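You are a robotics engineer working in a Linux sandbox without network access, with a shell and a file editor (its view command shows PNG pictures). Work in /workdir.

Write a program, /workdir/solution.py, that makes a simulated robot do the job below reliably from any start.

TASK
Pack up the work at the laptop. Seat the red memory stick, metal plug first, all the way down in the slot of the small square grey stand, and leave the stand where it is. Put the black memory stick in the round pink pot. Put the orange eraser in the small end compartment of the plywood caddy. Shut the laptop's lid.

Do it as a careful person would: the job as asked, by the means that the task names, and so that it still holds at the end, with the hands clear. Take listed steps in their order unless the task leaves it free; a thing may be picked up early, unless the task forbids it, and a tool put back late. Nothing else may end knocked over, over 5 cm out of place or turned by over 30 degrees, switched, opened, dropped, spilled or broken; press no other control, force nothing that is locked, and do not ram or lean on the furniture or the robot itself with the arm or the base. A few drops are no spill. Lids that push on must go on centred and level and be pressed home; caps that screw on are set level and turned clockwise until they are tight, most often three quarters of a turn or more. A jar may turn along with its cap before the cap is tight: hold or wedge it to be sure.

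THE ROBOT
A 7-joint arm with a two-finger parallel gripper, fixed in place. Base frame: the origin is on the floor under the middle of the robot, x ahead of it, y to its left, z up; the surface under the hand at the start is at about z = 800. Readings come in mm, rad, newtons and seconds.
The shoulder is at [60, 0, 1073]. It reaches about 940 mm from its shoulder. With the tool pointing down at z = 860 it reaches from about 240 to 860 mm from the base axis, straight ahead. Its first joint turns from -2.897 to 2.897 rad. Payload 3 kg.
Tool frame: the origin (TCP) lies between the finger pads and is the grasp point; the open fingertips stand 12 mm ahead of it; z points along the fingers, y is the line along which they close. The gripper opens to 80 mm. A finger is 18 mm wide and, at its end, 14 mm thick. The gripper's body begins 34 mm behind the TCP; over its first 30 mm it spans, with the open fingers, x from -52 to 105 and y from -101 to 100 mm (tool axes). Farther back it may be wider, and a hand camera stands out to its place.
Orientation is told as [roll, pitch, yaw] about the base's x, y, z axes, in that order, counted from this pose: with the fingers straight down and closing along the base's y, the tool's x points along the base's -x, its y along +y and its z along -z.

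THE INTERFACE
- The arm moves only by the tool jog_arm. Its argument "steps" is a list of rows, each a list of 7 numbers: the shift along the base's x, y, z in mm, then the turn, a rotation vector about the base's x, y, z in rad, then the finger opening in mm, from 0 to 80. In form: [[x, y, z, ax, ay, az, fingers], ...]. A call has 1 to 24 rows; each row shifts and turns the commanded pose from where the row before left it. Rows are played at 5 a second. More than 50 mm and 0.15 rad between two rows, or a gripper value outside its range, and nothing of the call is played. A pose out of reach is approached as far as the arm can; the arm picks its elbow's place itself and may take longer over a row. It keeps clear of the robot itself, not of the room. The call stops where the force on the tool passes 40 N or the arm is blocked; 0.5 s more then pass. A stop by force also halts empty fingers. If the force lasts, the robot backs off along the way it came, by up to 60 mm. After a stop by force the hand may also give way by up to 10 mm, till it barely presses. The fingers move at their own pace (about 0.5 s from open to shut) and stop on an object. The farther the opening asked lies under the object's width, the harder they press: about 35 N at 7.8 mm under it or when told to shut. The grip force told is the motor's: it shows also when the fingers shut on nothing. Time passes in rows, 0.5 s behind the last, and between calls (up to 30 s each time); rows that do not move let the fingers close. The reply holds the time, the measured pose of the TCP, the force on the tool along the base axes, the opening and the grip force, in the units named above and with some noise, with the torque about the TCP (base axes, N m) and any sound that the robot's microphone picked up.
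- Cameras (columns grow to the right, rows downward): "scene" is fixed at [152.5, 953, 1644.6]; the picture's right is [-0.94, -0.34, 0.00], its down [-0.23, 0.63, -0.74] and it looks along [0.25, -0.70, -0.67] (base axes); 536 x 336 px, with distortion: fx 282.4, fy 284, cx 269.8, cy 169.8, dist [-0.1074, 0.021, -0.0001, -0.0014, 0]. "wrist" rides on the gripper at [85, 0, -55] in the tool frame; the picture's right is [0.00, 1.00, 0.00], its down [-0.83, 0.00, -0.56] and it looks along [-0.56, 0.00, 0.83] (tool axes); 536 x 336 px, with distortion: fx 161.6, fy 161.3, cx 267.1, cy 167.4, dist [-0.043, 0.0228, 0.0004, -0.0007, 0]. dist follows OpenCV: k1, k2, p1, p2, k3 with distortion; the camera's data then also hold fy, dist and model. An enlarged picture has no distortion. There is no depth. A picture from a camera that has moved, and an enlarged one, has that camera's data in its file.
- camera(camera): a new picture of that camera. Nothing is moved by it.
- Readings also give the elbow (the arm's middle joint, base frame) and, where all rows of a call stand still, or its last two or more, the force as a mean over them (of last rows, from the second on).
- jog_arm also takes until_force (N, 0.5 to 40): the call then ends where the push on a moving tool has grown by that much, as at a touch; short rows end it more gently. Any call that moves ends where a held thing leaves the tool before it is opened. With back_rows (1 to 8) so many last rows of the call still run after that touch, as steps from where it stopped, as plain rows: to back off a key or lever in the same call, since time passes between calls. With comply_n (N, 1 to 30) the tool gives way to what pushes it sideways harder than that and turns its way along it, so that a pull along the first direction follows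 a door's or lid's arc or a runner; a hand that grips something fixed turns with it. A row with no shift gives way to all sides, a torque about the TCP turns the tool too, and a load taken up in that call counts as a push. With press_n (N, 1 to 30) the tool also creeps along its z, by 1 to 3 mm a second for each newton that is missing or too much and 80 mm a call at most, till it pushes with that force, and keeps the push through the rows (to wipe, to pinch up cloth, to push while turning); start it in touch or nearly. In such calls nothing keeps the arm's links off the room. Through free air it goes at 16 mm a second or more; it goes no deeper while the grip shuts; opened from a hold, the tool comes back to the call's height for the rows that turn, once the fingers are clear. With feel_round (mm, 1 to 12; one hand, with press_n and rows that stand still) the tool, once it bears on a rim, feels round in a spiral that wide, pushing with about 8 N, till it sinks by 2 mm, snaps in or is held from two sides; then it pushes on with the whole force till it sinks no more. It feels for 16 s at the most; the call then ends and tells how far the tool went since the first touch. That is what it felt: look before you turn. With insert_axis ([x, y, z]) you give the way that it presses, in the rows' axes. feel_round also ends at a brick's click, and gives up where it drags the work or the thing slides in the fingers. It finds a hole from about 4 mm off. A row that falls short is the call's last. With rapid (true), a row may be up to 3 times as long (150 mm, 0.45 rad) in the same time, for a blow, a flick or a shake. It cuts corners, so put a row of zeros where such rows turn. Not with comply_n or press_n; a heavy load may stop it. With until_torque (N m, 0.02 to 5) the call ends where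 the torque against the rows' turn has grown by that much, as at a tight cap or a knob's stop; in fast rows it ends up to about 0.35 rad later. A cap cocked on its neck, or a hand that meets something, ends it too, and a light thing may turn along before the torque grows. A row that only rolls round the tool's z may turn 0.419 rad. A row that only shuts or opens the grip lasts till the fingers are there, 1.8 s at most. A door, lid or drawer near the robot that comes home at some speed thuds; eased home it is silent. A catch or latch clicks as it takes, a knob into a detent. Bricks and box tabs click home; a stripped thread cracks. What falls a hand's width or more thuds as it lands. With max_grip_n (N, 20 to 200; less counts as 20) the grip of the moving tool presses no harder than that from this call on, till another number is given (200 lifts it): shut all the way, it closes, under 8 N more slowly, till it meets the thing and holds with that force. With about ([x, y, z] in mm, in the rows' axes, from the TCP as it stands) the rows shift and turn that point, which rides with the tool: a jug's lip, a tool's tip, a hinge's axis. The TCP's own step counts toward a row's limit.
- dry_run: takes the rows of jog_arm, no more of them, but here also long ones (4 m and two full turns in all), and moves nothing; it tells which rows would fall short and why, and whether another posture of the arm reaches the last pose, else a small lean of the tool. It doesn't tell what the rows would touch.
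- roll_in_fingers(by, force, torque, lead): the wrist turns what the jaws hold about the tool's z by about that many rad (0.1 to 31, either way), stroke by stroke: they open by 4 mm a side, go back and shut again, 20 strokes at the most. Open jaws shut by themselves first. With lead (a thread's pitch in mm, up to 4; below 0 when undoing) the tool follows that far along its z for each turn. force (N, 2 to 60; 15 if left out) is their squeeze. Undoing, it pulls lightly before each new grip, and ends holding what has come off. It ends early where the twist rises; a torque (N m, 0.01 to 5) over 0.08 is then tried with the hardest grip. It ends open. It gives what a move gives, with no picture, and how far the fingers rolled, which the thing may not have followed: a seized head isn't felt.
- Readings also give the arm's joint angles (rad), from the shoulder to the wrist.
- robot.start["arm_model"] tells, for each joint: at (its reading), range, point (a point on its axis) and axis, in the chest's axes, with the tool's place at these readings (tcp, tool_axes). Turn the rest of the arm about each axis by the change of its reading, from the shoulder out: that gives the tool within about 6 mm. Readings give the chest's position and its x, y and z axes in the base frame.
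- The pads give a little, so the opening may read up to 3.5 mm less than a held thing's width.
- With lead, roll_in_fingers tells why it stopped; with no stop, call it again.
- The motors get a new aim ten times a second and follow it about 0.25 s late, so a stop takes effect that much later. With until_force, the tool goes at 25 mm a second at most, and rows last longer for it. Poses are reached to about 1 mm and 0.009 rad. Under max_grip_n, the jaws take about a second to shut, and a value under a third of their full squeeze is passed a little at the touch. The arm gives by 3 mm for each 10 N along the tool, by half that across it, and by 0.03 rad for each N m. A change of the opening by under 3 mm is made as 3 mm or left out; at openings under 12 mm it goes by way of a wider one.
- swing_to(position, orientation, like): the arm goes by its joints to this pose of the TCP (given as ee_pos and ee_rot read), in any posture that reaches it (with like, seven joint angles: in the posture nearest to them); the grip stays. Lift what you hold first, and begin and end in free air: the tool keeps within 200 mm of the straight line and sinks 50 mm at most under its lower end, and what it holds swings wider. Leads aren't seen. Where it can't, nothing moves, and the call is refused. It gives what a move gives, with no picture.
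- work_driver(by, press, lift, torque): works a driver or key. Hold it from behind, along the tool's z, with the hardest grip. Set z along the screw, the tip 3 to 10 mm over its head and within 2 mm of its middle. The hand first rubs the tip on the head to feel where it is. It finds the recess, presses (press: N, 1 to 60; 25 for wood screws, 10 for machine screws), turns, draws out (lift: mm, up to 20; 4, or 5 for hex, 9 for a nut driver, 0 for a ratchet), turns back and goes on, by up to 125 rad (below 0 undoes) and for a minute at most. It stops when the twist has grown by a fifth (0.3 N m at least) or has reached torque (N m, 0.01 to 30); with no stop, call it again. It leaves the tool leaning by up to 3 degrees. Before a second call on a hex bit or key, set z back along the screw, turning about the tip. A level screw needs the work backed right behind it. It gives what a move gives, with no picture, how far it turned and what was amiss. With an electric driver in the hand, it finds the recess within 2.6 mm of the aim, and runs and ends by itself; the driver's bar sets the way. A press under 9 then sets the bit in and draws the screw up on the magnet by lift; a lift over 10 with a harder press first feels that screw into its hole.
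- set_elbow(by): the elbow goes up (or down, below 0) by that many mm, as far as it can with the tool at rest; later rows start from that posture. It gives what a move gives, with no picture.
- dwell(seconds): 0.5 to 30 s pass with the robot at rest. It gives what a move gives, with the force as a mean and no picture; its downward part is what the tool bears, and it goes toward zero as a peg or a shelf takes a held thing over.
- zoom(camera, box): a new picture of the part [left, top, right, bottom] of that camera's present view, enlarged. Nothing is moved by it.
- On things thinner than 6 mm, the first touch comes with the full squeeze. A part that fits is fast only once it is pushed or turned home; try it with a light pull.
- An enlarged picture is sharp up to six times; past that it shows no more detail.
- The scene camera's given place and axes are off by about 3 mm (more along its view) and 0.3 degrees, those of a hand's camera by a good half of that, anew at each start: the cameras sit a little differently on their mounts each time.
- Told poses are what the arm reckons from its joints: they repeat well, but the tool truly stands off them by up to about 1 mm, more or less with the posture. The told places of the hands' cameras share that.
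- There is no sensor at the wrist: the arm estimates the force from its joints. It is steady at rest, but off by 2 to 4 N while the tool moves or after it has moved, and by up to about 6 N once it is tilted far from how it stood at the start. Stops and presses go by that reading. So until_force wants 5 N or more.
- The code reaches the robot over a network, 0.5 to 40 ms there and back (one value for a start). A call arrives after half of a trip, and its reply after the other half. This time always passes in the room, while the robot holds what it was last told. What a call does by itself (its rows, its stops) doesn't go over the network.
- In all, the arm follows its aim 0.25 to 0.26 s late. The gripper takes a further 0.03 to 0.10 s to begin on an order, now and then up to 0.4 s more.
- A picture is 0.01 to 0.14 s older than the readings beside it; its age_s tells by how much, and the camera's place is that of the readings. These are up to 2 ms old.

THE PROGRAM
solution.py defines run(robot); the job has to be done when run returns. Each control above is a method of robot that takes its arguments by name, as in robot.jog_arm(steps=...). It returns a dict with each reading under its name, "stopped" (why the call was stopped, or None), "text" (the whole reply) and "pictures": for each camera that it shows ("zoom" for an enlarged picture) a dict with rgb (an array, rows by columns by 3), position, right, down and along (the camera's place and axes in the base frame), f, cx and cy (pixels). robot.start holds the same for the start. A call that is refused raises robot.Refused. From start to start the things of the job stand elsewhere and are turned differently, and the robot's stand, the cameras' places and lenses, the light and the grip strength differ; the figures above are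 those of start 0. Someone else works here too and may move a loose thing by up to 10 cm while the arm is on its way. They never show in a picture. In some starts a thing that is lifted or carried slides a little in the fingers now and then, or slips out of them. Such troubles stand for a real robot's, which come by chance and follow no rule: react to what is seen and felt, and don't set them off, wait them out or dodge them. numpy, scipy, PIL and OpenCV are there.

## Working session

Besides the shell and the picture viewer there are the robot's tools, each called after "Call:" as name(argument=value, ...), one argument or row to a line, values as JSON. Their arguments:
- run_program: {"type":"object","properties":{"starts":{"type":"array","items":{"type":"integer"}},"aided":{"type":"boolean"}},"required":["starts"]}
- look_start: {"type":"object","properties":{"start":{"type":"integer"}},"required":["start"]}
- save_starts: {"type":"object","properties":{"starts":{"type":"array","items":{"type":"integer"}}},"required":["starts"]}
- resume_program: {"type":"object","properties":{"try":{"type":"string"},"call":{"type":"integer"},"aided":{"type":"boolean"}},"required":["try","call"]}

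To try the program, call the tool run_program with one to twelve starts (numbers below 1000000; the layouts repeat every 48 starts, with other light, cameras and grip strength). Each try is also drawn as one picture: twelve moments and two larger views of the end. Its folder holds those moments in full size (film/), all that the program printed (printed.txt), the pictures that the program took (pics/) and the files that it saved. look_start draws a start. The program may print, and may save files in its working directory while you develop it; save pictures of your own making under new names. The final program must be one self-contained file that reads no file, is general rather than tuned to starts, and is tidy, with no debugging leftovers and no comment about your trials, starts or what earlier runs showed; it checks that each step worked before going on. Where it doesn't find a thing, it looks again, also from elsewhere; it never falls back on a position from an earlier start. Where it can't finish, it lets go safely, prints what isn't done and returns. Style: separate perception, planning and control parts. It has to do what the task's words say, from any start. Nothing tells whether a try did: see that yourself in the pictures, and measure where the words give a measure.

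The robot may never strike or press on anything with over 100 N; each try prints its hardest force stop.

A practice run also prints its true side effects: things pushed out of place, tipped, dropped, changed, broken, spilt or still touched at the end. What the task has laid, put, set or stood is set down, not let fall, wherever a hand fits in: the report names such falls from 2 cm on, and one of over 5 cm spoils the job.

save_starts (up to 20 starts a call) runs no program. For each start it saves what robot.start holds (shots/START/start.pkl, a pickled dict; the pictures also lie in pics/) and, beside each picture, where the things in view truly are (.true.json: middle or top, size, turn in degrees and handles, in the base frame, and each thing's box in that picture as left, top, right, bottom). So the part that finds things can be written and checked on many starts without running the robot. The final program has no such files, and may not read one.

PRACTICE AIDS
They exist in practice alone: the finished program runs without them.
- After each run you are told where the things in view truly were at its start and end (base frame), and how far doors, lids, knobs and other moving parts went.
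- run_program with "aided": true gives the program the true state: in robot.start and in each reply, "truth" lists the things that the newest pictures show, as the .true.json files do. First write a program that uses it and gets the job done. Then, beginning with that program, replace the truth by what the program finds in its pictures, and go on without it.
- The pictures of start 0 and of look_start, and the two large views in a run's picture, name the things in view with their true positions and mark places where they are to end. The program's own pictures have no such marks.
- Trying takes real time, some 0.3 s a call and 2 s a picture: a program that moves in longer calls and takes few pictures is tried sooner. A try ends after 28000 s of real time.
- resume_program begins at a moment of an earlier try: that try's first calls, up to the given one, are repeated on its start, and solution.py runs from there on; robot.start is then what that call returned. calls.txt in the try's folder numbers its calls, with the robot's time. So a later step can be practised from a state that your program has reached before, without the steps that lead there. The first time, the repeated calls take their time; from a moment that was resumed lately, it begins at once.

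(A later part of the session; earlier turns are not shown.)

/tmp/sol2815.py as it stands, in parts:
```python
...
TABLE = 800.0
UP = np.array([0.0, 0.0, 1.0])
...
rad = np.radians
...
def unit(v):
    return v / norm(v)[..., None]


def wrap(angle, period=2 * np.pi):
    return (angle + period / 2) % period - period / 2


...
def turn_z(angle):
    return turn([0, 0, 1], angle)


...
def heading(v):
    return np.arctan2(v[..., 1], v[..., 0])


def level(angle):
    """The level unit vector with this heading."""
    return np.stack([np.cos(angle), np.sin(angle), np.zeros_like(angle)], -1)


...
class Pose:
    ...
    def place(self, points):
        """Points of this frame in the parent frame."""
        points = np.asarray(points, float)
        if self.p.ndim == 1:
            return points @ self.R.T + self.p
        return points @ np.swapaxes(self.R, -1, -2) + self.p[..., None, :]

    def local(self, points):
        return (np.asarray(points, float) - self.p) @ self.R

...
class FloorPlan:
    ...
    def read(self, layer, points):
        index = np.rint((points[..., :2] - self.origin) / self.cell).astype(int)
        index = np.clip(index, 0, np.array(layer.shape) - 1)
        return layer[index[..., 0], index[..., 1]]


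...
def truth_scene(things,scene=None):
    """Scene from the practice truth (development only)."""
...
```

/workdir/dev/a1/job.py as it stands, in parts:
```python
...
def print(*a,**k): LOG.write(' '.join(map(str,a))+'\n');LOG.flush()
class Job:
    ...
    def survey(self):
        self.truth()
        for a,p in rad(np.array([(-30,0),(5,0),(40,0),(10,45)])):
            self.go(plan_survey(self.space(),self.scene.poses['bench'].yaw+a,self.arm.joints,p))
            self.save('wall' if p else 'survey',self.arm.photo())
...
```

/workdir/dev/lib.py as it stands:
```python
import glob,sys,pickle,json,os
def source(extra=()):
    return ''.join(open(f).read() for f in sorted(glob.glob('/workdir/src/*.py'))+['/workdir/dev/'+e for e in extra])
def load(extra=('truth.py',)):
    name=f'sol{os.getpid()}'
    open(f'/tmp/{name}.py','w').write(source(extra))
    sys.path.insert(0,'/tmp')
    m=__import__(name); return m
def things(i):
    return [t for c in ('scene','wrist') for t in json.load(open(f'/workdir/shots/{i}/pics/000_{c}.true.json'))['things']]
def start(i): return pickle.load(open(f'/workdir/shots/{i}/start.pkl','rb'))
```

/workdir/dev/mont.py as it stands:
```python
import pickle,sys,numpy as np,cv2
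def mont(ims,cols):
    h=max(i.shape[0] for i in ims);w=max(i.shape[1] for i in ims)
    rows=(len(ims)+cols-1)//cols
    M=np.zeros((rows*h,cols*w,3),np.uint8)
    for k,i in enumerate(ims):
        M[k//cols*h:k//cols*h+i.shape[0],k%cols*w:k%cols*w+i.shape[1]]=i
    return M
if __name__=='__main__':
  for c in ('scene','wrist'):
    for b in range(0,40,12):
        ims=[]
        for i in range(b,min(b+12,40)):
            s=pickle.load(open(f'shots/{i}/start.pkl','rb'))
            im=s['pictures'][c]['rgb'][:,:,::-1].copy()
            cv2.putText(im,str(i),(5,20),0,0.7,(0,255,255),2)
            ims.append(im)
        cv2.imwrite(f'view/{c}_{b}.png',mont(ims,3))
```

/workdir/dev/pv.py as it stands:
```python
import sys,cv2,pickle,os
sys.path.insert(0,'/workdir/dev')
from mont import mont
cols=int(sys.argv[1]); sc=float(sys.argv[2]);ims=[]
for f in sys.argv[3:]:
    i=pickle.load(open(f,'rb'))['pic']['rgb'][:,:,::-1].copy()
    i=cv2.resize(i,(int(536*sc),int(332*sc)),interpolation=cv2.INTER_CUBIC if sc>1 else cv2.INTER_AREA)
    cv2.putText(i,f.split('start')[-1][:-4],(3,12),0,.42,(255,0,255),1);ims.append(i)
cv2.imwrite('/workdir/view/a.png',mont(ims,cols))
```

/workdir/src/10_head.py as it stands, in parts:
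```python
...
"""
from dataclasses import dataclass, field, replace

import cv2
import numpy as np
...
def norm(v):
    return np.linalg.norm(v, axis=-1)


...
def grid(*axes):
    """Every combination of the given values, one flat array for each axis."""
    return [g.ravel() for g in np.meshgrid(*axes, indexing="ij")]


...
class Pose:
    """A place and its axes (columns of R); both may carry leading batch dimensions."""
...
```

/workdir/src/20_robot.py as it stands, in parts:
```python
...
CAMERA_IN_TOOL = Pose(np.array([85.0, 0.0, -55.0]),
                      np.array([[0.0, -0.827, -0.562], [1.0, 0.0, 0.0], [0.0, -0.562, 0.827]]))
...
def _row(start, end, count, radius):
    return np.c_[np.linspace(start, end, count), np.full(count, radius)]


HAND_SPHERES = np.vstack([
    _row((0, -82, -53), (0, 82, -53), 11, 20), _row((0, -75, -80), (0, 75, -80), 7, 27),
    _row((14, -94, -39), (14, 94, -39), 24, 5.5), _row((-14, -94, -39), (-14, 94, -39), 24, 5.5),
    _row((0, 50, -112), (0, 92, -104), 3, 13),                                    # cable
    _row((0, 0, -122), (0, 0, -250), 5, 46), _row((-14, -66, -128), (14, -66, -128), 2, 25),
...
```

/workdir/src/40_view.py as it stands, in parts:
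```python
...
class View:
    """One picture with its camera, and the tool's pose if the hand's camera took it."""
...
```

```bash
cd /workdir && cat $(ls -d runs/* | tail -1)/log.txt
```

```text
[ 0.791  0.019  0.075  2.686 -0.009  0.436  1.71 ]
steps 0 [[-0.4, 0.1, -0.2], [0.2, -0.1, -0.2], [-0.3, 0.0, -0.3], [0.6, -0.2, -0.4], [0.2, -0.2, -0.4], [-0.1, -0.2, -0.4], [0.2, -0.2, -0.4], [0.5, -0.2, -0.4], [0.8, -0.2, -0.4], [-0.3, 0.4, -0.3]]
steps 1 [[-0.2, 0.1, -0.3], [0.2, 0.3, -0.4], [0.2, 0.0, -0.3], [0.2, -0.3, -0.3], [0.3, 0.4, -0.5], [0.3, -0.0, -0.4], [0.3, 0.4, -0.4], [0.2, -0.3, -0.4], [0.2, 0.1, -0.4], [0.2, 0.4, -0.5]]
rest ([0.2, 0.4, -0.4], [0.0, 0.0, 0.0])
rest ([0.2, 0.4, -0.4], [0.0, 0.0, 0.0])
rest ([0.2, 0.4, -0.4], [0.0, 0.0, 0.0])
rest ([0.2, 0.4, -0.4], [0.0, 0.0, 0.0])
down 12 4 (0, 0) ([-0.1, -0.4, 0.0], [0.0, 0.0, 0.0])
down 12 4 (0, 0) ([0.0, 0.2, -0.2], [0.0, 0.0, 0.0])
down 12 4 (0.5, 0) ([0.1, 0.1, 0.2], [0.0, 0.0, 0.0])
down 12 4 (0.5, 0.5) ([0.1, -0.2, -0.4], [0.0, 0.0, 0.0])
down 12 4 (0, 0) ([0.1, 0.4, -0.5], [0.0, 0.0, 0.0])
down 12 1 (0, 0) ([-0.1, 0.1, -0.5], [0.0, 0.0, 0.0])
down 12 1 (0, 0) ([-0.3, 0.2, -0.7], [0.0, 0.0, 0.0])
down 12 1 (0.5, 0) ([0.5, -0.3, -0.2], [0.0, 0.0, 0.0])
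down 12 1 (0.5, 0.5) ([-0.1, -0.1, -0.3], [0.0, 0.0, 0.0])
down 12 1 (0, 0) ([0.3, 0.1, -0.6], [0.0, 0.0, 0.0])
down 4 1 (0, 0) ([0.3, 0.3, -0.4], [0.0, 0.0, 0.0])
down 4 1 (0, 0) ([0.5, 0.6, -0.3], [0.0, 0.0, 0.0])
down 4 1 (0.5, 0) ([0.1, 0.6, 0.0], [0.0, 0.0, 0.0])
down 4 1 (0.5, 0.5) ([0.1, 0.2, -0.1], [0.0, 0.0, 0.0])
down 4 1 (0, 0) ([0.5, 0.0, -0.5], [0.0, 0.0, 0.0])
```

```bash
cd /workdir/dev && cat > t13.py <<'EOF'
from lib import *; S=load(); import numpy as np
o=[]
for i in range(40):
    sc=S.truth_scene(things(i));p=np.array(start(i)['ee_pos']);b=sc.poses['bench'].yaw
    az=[np.degrees(S.wrap(S.heading(q.p-S.SHOULDER)-b)) for n,q in sc.poses.items() if n not in('bench',)]
    o.append(f"{np.degrees(S.wrap(S.heading(p-S.SHOULDER)-b)):.0f}[{min(az):.0f},{max(az):.0f}]")
print(' '.join(o))
EOF
python3 t13.py; cd ..; python3 dev/pv.py 4 0.6 runs/013_start{3,5,7,12}/v00[1-4]*.pkl
```

```text
14[-10,67] 27[-33,32] -16[-40,50] 5[-40,41] -46[-40,33] -1[-40,35] 7[-37,45] -52[-27,47] 40[-27,44] -28[-44,47] -31[-43,18] -15[-38,58] -21[-21,36] -13[-20,60] 60[-20,69] 22[-38,6] -7[-14,58] 13[-20,54] -22[-20,66] 29[-27,38] 35[-23,55] -24[-40,15] 43[-20,52] 5[-38,24] -44[-27,48] -53[-27,47] 64[-14,68] 47[2,73] -45[-40,39] 10[-27,49] -28[-38,14] 20[-42,5] -18[-35,30] 15[-27,34] -64[-41,23] -12[-38,12] -13[-35,43] 0[-27,47] 6[-9,52] -21[-41,17]
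```

View /workdir/view/a.png

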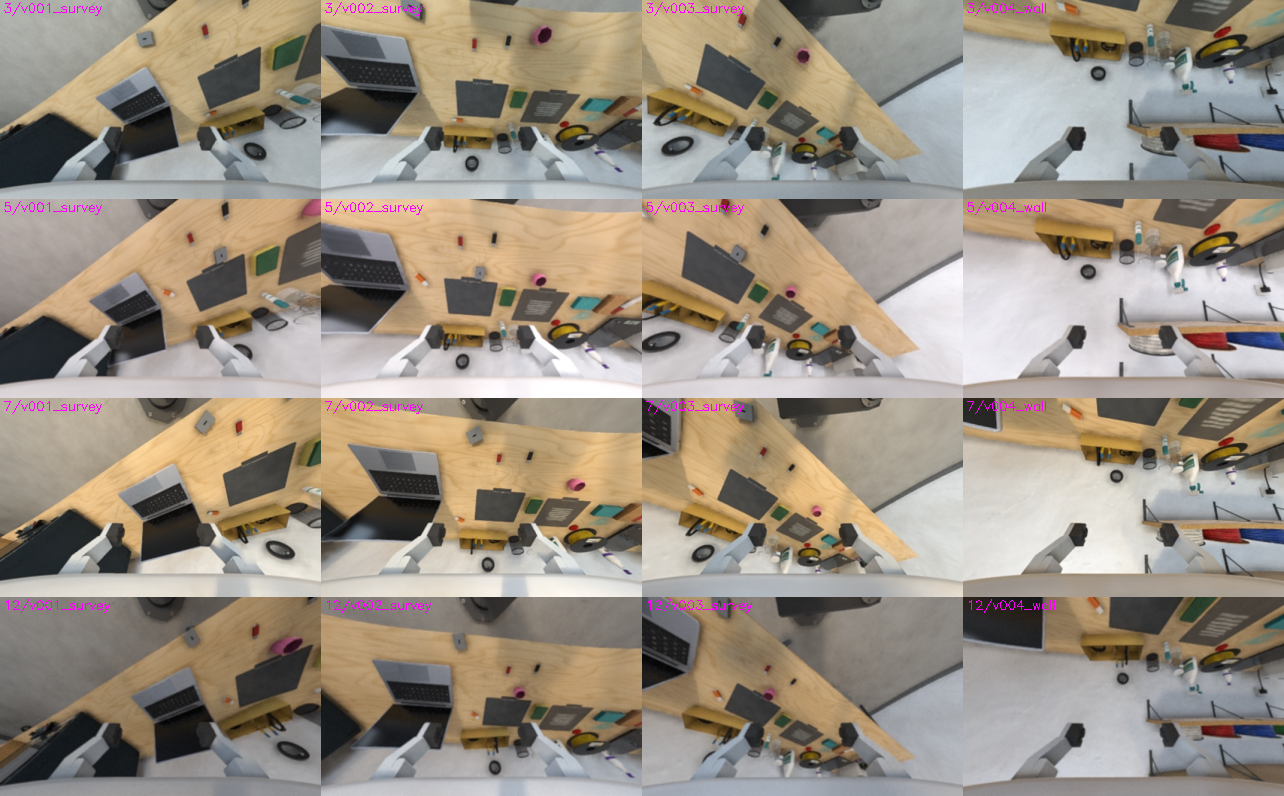

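```bash
cd /workdir && python3 - <<'EOF'
s=open('src/10_head.py').read()
s=s.replace("from dataclasses import dataclass, field, replace\n","from dataclasses import dataclass, field, replace\nfrom functools import cached_property\n")
open('src/10_head.py','w').write(s)
s=open('src/20_robot.py').read()
s=s.replace('''HAND_SPHERES = np.vstack([
    _row((0, -82, -53), (0, 82, -53), 11, 20), _row((0, -75, -80), (0, 75, -80), 7, 27),
    _row((14, -94, -39), (14, 94, -39), 24, 5.5), _row((-14, -94, -39), (-14, 94, -39), 24, 5.5),
''','''PALM_EDGE = (19.5, -34.0)      # x and z of the edge of the gripper's body that lies on the camera's side
HAND_SPHERES = np.vstack([
    _row((0, -82, -53), (0, 82, -53), 11, 20), _row((0, -75, -80), (0, 75, -80), 7, 27),
    _row((14, -94, -39), (14, 94, -39), 24, 5.5), _row((-14, -94, -39), (-14, 94, -39), 24, 5.5),
''')
open('src/20_robot.py','w').write(s)
s=open('src/40_view.py').read()
s+='''
    def sample(self, image, points, outside=0.0):
        """The values of an image of this view's size where these points show."""
        pixels = np.clip(self.pixels(points), -9, 9999).reshape(-1, 2)
        layers = np.atleast_3d(image).astype(np.float32)
        values = [ndimage.map_coordinates(layers[..., k], pixels.T[::-1], order=1, cval=outside)
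                  for k in range(layers.shape[2])]
        return np.stack(values, -1).reshape(np.shape(points)[:-1] + image.shape[2:])

    def fill(self, *point_sets):
        """The pixels within the outline of each convex set of points."""
        mask = np.zeros(self.rgb.shape[:2], np.uint8)
        for points in point_sets:
            cv2.fillConvexPoly(mask, cv2.convexHull(np.clip(self.pixels(points), -3000, 3000).astype(np.int32)), 1)
        return mask > 0

    @cached_property
    def unblocked(self):
        """The pixels that don't show the hand."""
        if self.tool is None:
            return np.ones(self.rgb.shape[:2], bool)
        parts = [((-10.5, 10.5), (-1.5, 16), (-13, 13)), ((-11.5, 11.5), (5, 24), (-22, -8)),
                 ((-12, 12), (9, 29), (-36, -18))]
        corners = [np.stack(grid(x, side * (self.opening / 2 + np.array(y)), z), -1) for x, y, z in parts for side in (1, -1)]
        fingers = self.fill(*map(self.tool.place, corners))
        columns, rows = self.lens.size
        rays = self.lens.rays(np.stack(np.meshgrid(np.arange(columns), np.arange(rows)), -1)) @ CAMERA_IN_TOOL.R.T
        palm = (PALM_EDGE - CAMERA_IN_TOOL.p[::2]) + (0, 2)
        return ~fingers & (rays[..., 0] * palm[1] > rays[..., 2] * palm[0])

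    @cached_property
    def tint(self):
        """For each pixel its redness, blueness and lightness, as logarithms, counted from the bench's wood."""
        red, green, blue = np.moveaxis(np.log(cv2.GaussianBlur(self.rgb.astype(np.float32), (0, 0), 0.6) + 6), -1, 0)
        tint = np.stack([red - green, blue - green, (red + green + blue) / 3], -1)
        lit, wood = tint[::2, ::2][tint[::2, ::2, 2] > 3.7], np.array(USUAL_WOOD)
        for radius in (0.2, 0.16, 0.12, 0.1, 0.08, 0.08):
            alike = lit[norm(lit[:, :2] - wood[:2]) < radius]
            if len(alike) > 400:
                wood = np.median(alike, 0)
        return (tint - wood).astype(np.float32)

    def coloured(self, colour):
        return COLOURS[colour](*np.moveaxis(self.tint, -1, 0)) & self.unblocked


USUAL_WOOD = (0.16, -0.31, 4.9)
COLOURS = {
    "wood": lambda red, blue, light: (np.abs(red) < 0.13) & (np.abs(blue) < 0.15) & (light > -0.9),
    "plywood": lambda red, blue, light: (np.abs(red - 0.05) < 0.17) & (blue < -0.22) & (light > -1.7),
    "grey": lambda red, blue, light: (np.abs(red + 0.2) < 0.15) & (np.abs(blue - 0.33) < 0.18) & (light > -0.75),
    "black": lambda red, blue, light: (light < -1.0) & (red < 0.1) & (blue > -0.05),
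    "red": lambda red, blue, light: (red > 0.42) & (blue > -0.2) & (blue < 0.35 + 0.1 * red),
    "orange": lambda red, blue, light: (red > 0.22) & (blue < -0.15) & (light > -1.0),
    "pink": lambda red, blue, light: (red > 0.15) & (blue > 0.35),
}
'''
open('src/40_view.py','w').write(s)
EOF
cat >> dev/lib.py <<'EOF'
def sample(S,f):
    d=pickle.load(open(f,'rb'));V=S.View(d['pic'],S.Pose(*d['tool']),d['width']);V.d=d;V.name=f.split('start')[-1][:-4]
    if 'truth' in d: V.sc=S.truth_scene(list(d['truth'].values()))
    return V
def show(ims,cols,scale=1.0,names=None):
    import cv2; from mont import mont
    o=[]
    for k,i in enumerate(ims):
        i=cv2.resize(i[:,:,::-1].copy(),None,fx=scale,fy=scale,interpolation=cv2.INTER_AREA if scale<1 else cv2.INTER_CUBIC)
        if names: cv2.putText(i,str(names[k]),(3,12),0,.42,(255,0,255),1)
        o.append(i)
    h=max(i.shape[0] for i in o);w=max(i.shape[1] for i in o)
    o=[cv2.copyMakeBorder(i,0,h-i.shape[0],0,w-i.shape[1],0) for i in o]
    cv2.imwrite('/workdir/view/a.png',mont(o,cols))
EOF
cat > dev/p1.py <<'EOF'
from lib import *; S=load(); import numpy as np
C=dict(wood=(200,180,130),plywood=(255,255,0),grey=(0,200,255),black=(0,0,120),red=(255,0,0),orange=(255,128,0),pink=(255,0,255))
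ims=[];Vs=[sample(S,f) for f in sys.argv[1:]]
for V in Vs:
    im=np.zeros_like(V.rgb)+60
    for c,v in C.items(): im[V.coloured(c)]=v
    im[~V.unblocked]=V.rgb[~V.unblocked]
    ims.append(im)
show(ims,3,.8,[V.name for V in Vs])
EOF
cd dev; python3 p1.py ../runs/013_start{3,5,7,12}/v002*.pkl ../runs/010_start1/v0{02,09,10,14,15}*.pkl ../runs/010_start0/v0{09,13,14}*
```

```text
(no output)
```

View /workdir/view/a.png

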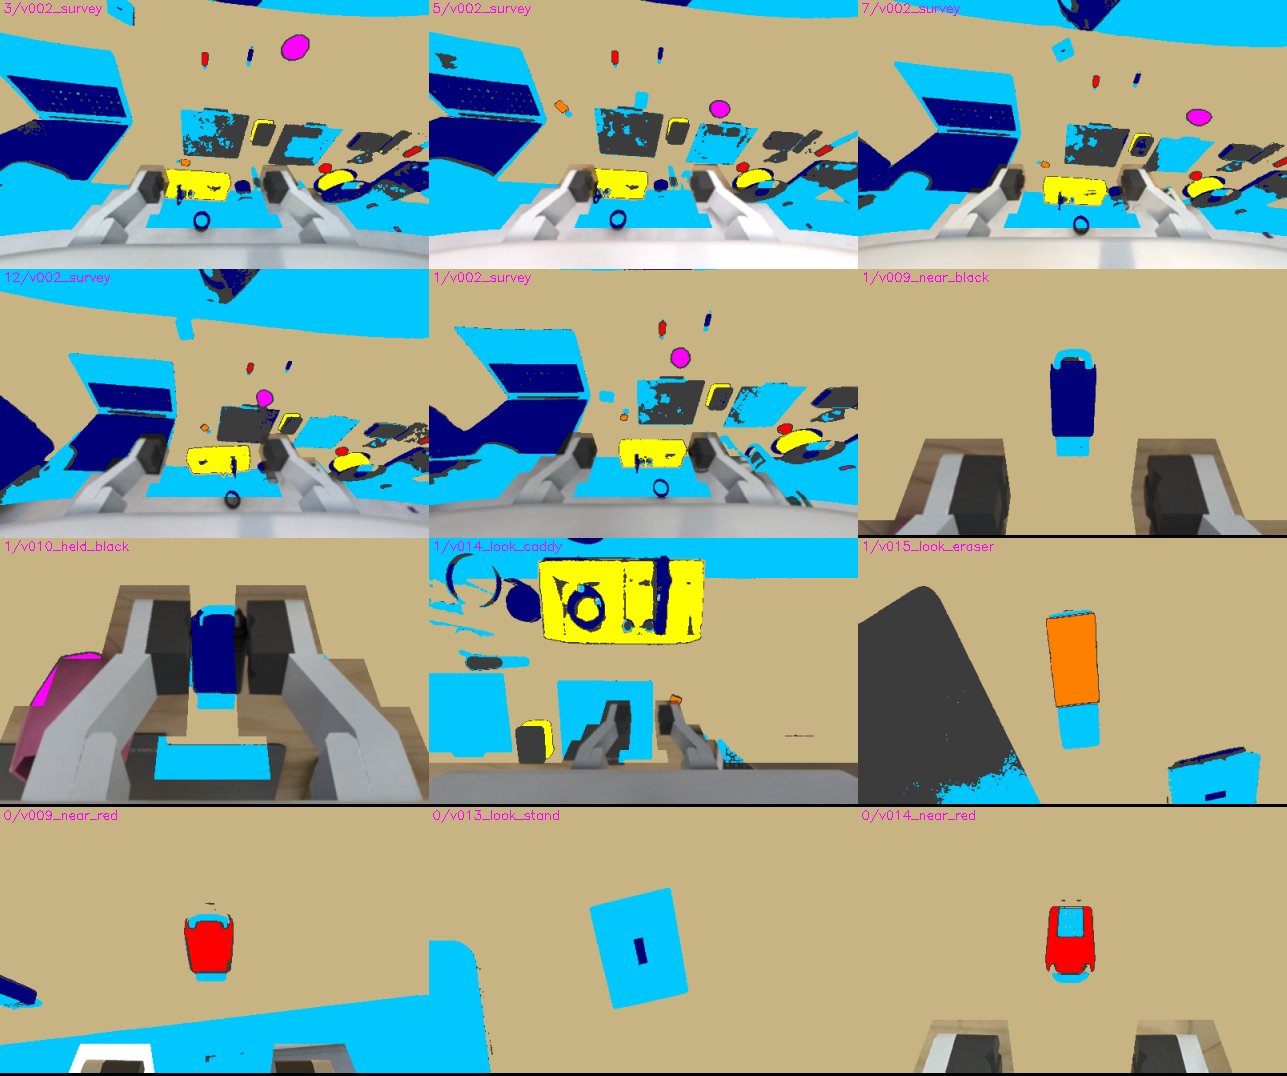

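```bash
cd /workdir && cat > src/42_room.py <<'EOF'


# ======================================================================================
# Perception: the bench, its clutter and the wall
# ======================================================================================

MAP_CELL = 4.0
MAP_AXIS = np.arange(-1200, 1200, MAP_CELL)
MAP_POINTS = np.stack(np.meshgrid(MAP_AXIS, MAP_AXIS, [0.0], indexing="ij"), -1)[:, :, 0]


def from_above(view, image, height):
    """An image of this view as a map of the level at this height; 0 where the view doesn't show it."""
    pixels = np.clip(view.pixels(MAP_POINTS + height * UP), -9, 9999).astype(np.float32)
    return cv2.remap(image.astype(np.float32), pixels, None, cv2.INTER_LINEAR)


def wood_borders(view):
    """Points where the bench's wood ends at something grey, and the heading from the wood to the grey."""
    wood, grey = (cv2.GaussianBlur(from_above(view, view.coloured(c), TABLE), (0, 0), 2.5) for c in ("wood", "grey"))
    slope = np.stack(np.gradient(grey - wood), -1)
    border = (np.abs(grey - wood) < 0.3) & (grey + wood > 0.7) & (norm(slope) > 0.08)
    outward = unit(slope[border])
    to_middle = -((grey - wood)[border] / norm(slope[border]))[:, None] * outward
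    return MAP_POINTS[border][:, :2] + MAP_CELL * to_middle, heading(outward)


def border_lengths(points, headings, angle, offsets):
    """How much border faces this way at each of these distances from the base."""
    facing = np.abs(wrap(headings - angle)) < rad(14)
    counts, _ = np.histogram(points[facing] @ level(angle)[:2], len(offsets), (offsets[0], offsets[-1]))
    return ndimage.uniform_filter1d(counts.astype(float), 3)


def find_bench(views):
    """The bench's frame. Its front edge gives the direction, the farthest long border the wall."""
    points, headings = map(np.concatenate, zip(*map(wood_borders, views)))
    angles = rad(np.arange(0.0, 360.0))
    front = [border_lengths(points, headings, a + np.pi, np.arange(-480, -80, 5.0)).max() for a in angles]
    angle, offsets = angles[np.argmax(front)], np.arange(500, 1400, 5.0)
    lengths = np.max([border_lengths(points, headings, angle + a, offsets) for a in rad([-1, 0, 1])], 0)
    if max(front) < 10 or lengths.max() < 5:
        return None
    offset = offsets[np.flatnonzero(lengths > 0.3 * lengths.max())[-1]]
    for width in (40, 20, 10):
        beyond = points @ level(angle)[:2] - offset
        on_wall = (np.abs(beyond) < width) & (np.abs(wrap(headings - angle)) < rad(14))
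        if on_wall.sum() > 10:
            aside = points[on_wall] @ level(angle + np.pi / 2)[:2]
            skew = (aside - aside.mean()) @ beyond[on_wall] / (((aside - aside.mean()) ** 2).sum() + 1e6)
            angle, offset = angle - skew, offset + np.median(beyond[on_wall] - skew * aside)
    return Pose(offset * level(angle) + TABLE * UP, turn_z(angle))
EOF
cat > dev/p2.py <<'EOF'
from lib import *; S=load(); import numpy as np,time
def err(b,t): return (round(np.degrees(S.wrap(b.yaw-t.yaw)),1),round(float(-b.local(t.place([0,300,0]))[0]),1)) if b else None
def start_views(i):
    s=start(i);T=S.Pose(np.array(s['ee_pos']),S.Rotation.from_euler('xyz',s['ee_rot']).as_matrix()@S.TOOL_DOWN)
    return [S.View(s['pictures']['scene']),S.View(s['pictures']['wrist'],T)]
if __name__=='__main__':
    t=time.time();print([err(S.find_bench(start_views(i)),S.truth_scene(things(i)).poses['bench']) for i in range(40)],time.time()-t)
    for r in sorted(glob.glob('../runs/01[03]_*')):
        Vs=[sample(S,f) for f in sorted(glob.glob(r+'/v*survey.pkl')+glob.glob(r+'/v*wall.pkl'))]
        print(r,err(S.find_bench(Vs),Vs[-1].sc.poses['bench']))
EOF
cd dev; python3 p2.py | sed 's/np.float64//g'
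```

```text
[((-0.2), 6.5), ((0.1), -6.2), ((-0.3), -7.5), ((0.4), -4.7), ((0.5), 92.9), ((-0.4), -5.2), ((0.4), -1.0), ((0.4), 5.6), ((0.1), -6.8), ((0.3), 5.2), ((1.2), 46.1), ((0.0), 0.4), ((0.1), 1.5), ((-0.3), 8.1), ((-0.3), 123.3), ((2.2), 85.1), ((0.0), -1.2), ((0.3), 7.1), ((0.3), 5.2), ((0.0), 1.4), ((1.0), -3.2), ((0.3), -7.3), ((-0.3), 85.3), ((0.1), -10.6), ((0.3), 64.1), ((-0.1), 3.1), ((0.3), 2.4), ((0.1), -3.3), ((-0.9), 95.7), ((-0.6), -7.9), ((-0.4), 101.2), ((0.0), 5.0), ((0.2), -3.0), ((0.1), -3.4), ((-0.8), 10.1), ((0.5), -6.8), ((-0.2), -2.7), ((-0.2), 1.8), ((-0.1), 6.7), ((0.7), 40.2)] 13.633183479309082
../runs/010_start0 ((2.4), 73.5)
../runs/010_start1 ((-0.0), 114.0)
../runs/010_start2 ((0.2), 113.4)
../runs/013_start12 ((7.1), 77.3)
../runs/013_start3 ((0.9), 125.8)
../runs/013_start5 ((1.8), 128.9)
../runs/013_start7 ((-0.4), 130.3)
```

```bash
cd /workdir && python3 - <<'EOF'
s=open('src/42_room.py').read()
s=s.replace('''    wood, grey = (cv2.GaussianBlur(from_above(view, view.coloured(c), TABLE), (0, 0), 2.5) for c in ("wood", "grey"))
''','''    wood, grey = (cv2.GaussianBlur(from_above(view, mask, TABLE), (0, 0), 2.5)
                  for mask in (view.bare_wood, view.coloured("grey")))
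''')
s=s.replace("lengths > 0.3 * lengths.max()","lengths > 0.5 * lengths.max()")
s=s.replace("np.arange(500, 1400, 5.0)","np.arange(650, 1200, 5.0)")
open('src/42_room.py','w').write(s)
s=open('src/40_view.py').read()
s=s.replace('''& self.unblocked


USUAL''','''& self.unblocked

    @cached_property
    def bare_wood(self):
        """Wood, without the thin seams between other colours that only look like it."""
        return ndimage.binary_opening(self.coloured("wood"), np.ones((4, 4)))


USUAL''')
open('src/40_view.py','w').write(s)
EOF
cd dev; python3 p2.py | sed 's/np.float64//g'
```

```text
[((-0.1), 6.0), ((0.1), -6.3), ((-0.1), -8.4), ((0.3), -4.4), ((0.6), -0.1), ((-0.4), -5.2), ((0.5), -1.6), ((0.4), 5.7), ((0.1), -7.1), ((0.3), 5.0), ((0.7), 5.3), ((0.0), 0.4), ((0.2), 1.6), ((-0.3), 8.1), ((0.6), -4.2), ((-0.2), 20.5), ((0.1), -1.7), ((0.3), 6.8), ((0.3), 5.0), ((0.1), 1.1), ((0.7), -3.2), ((0.3), -7.3), ((0.2), -3.9), ((0.2), -10.9), ((-3.8), 46.3), ((-0.1), 3.1), ((0.4), 1.9), ((0.1), -3.4), ((-0.4), 7.2), ((-0.5), -8.4), ((0.0), 0.5), ((0.2), 6.6), ((0.2), -3.0), ((0.2), -4.5), ((1.4), -1.7), ((0.4), -6.6), ((-0.2), -2.5), ((-0.1), 0.7), ((-0.1), 6.7), ((0.3), -8.0)] 13.764792203903198
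../runs/010_start0 ((0.2), -2.3)
../runs/010_start1 ((-0.2), -4.7)
../runs/010_start2 ((-0.3), -6.4)
../runs/013_start12 ((1.1), -11.1)
../runs/013_start3 ((0.2), -2.1)
../runs/013_start5 ((-0.0), -0.2)
../runs/013_start7 ((0.1), -1.3)
```

```bash
cd /workdir && ls runs/013_start{3,5,7,12}/*{hover,touch,push,seated}.pkl | sed 's/.*start//;s/.pkl//' | tr '\n' ' ' | cut -c1-600; python3 dev/pv.py 3 0.8 runs/013_start3/v*{hover,touch,seated}.pkl $(ls runs/013_start5/v*hover.pkl | head -1) $(ls runs/013_start5/v*touch.pkl | head -2) $(ls runs/013_start7/v*{hover,near_stand}.pkl) $(ls runs/013_start12/v*touch.pkl | head -1)
```

```text
12/v015_hover 12/v016_touch 12/v017_hover 12/v018_touch 12/v019_hover 12/v020_touch 12/v021_hover 12/v022_touch 12/v023_hover 12/v024_touch 12/v025_hover 12/v026_touch 12/v027_hover 12/v028_touch 12/v029_hover 12/v030_touch 12/v031_hover 12/v032_touch 12/v033_push 12/v034_push 12/v035_push 12/v036_push 12/v037_seated 3/v019_hover 3/v020_touch 3/v021_push 3/v022_push 3/v023_push 3/v024_push 3/v025_seated 5/v015_hover 5/v016_touch 5/v017_hover 5/v018_touch 5/v019_hover 5/v020_touch 5/v021_hover 5/v022_touch 5/v023_hover 5/v024_touch 5/v025_hover 5/v026_touch 5/v027_hover 5/v028_touch 5/v029_hove
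```

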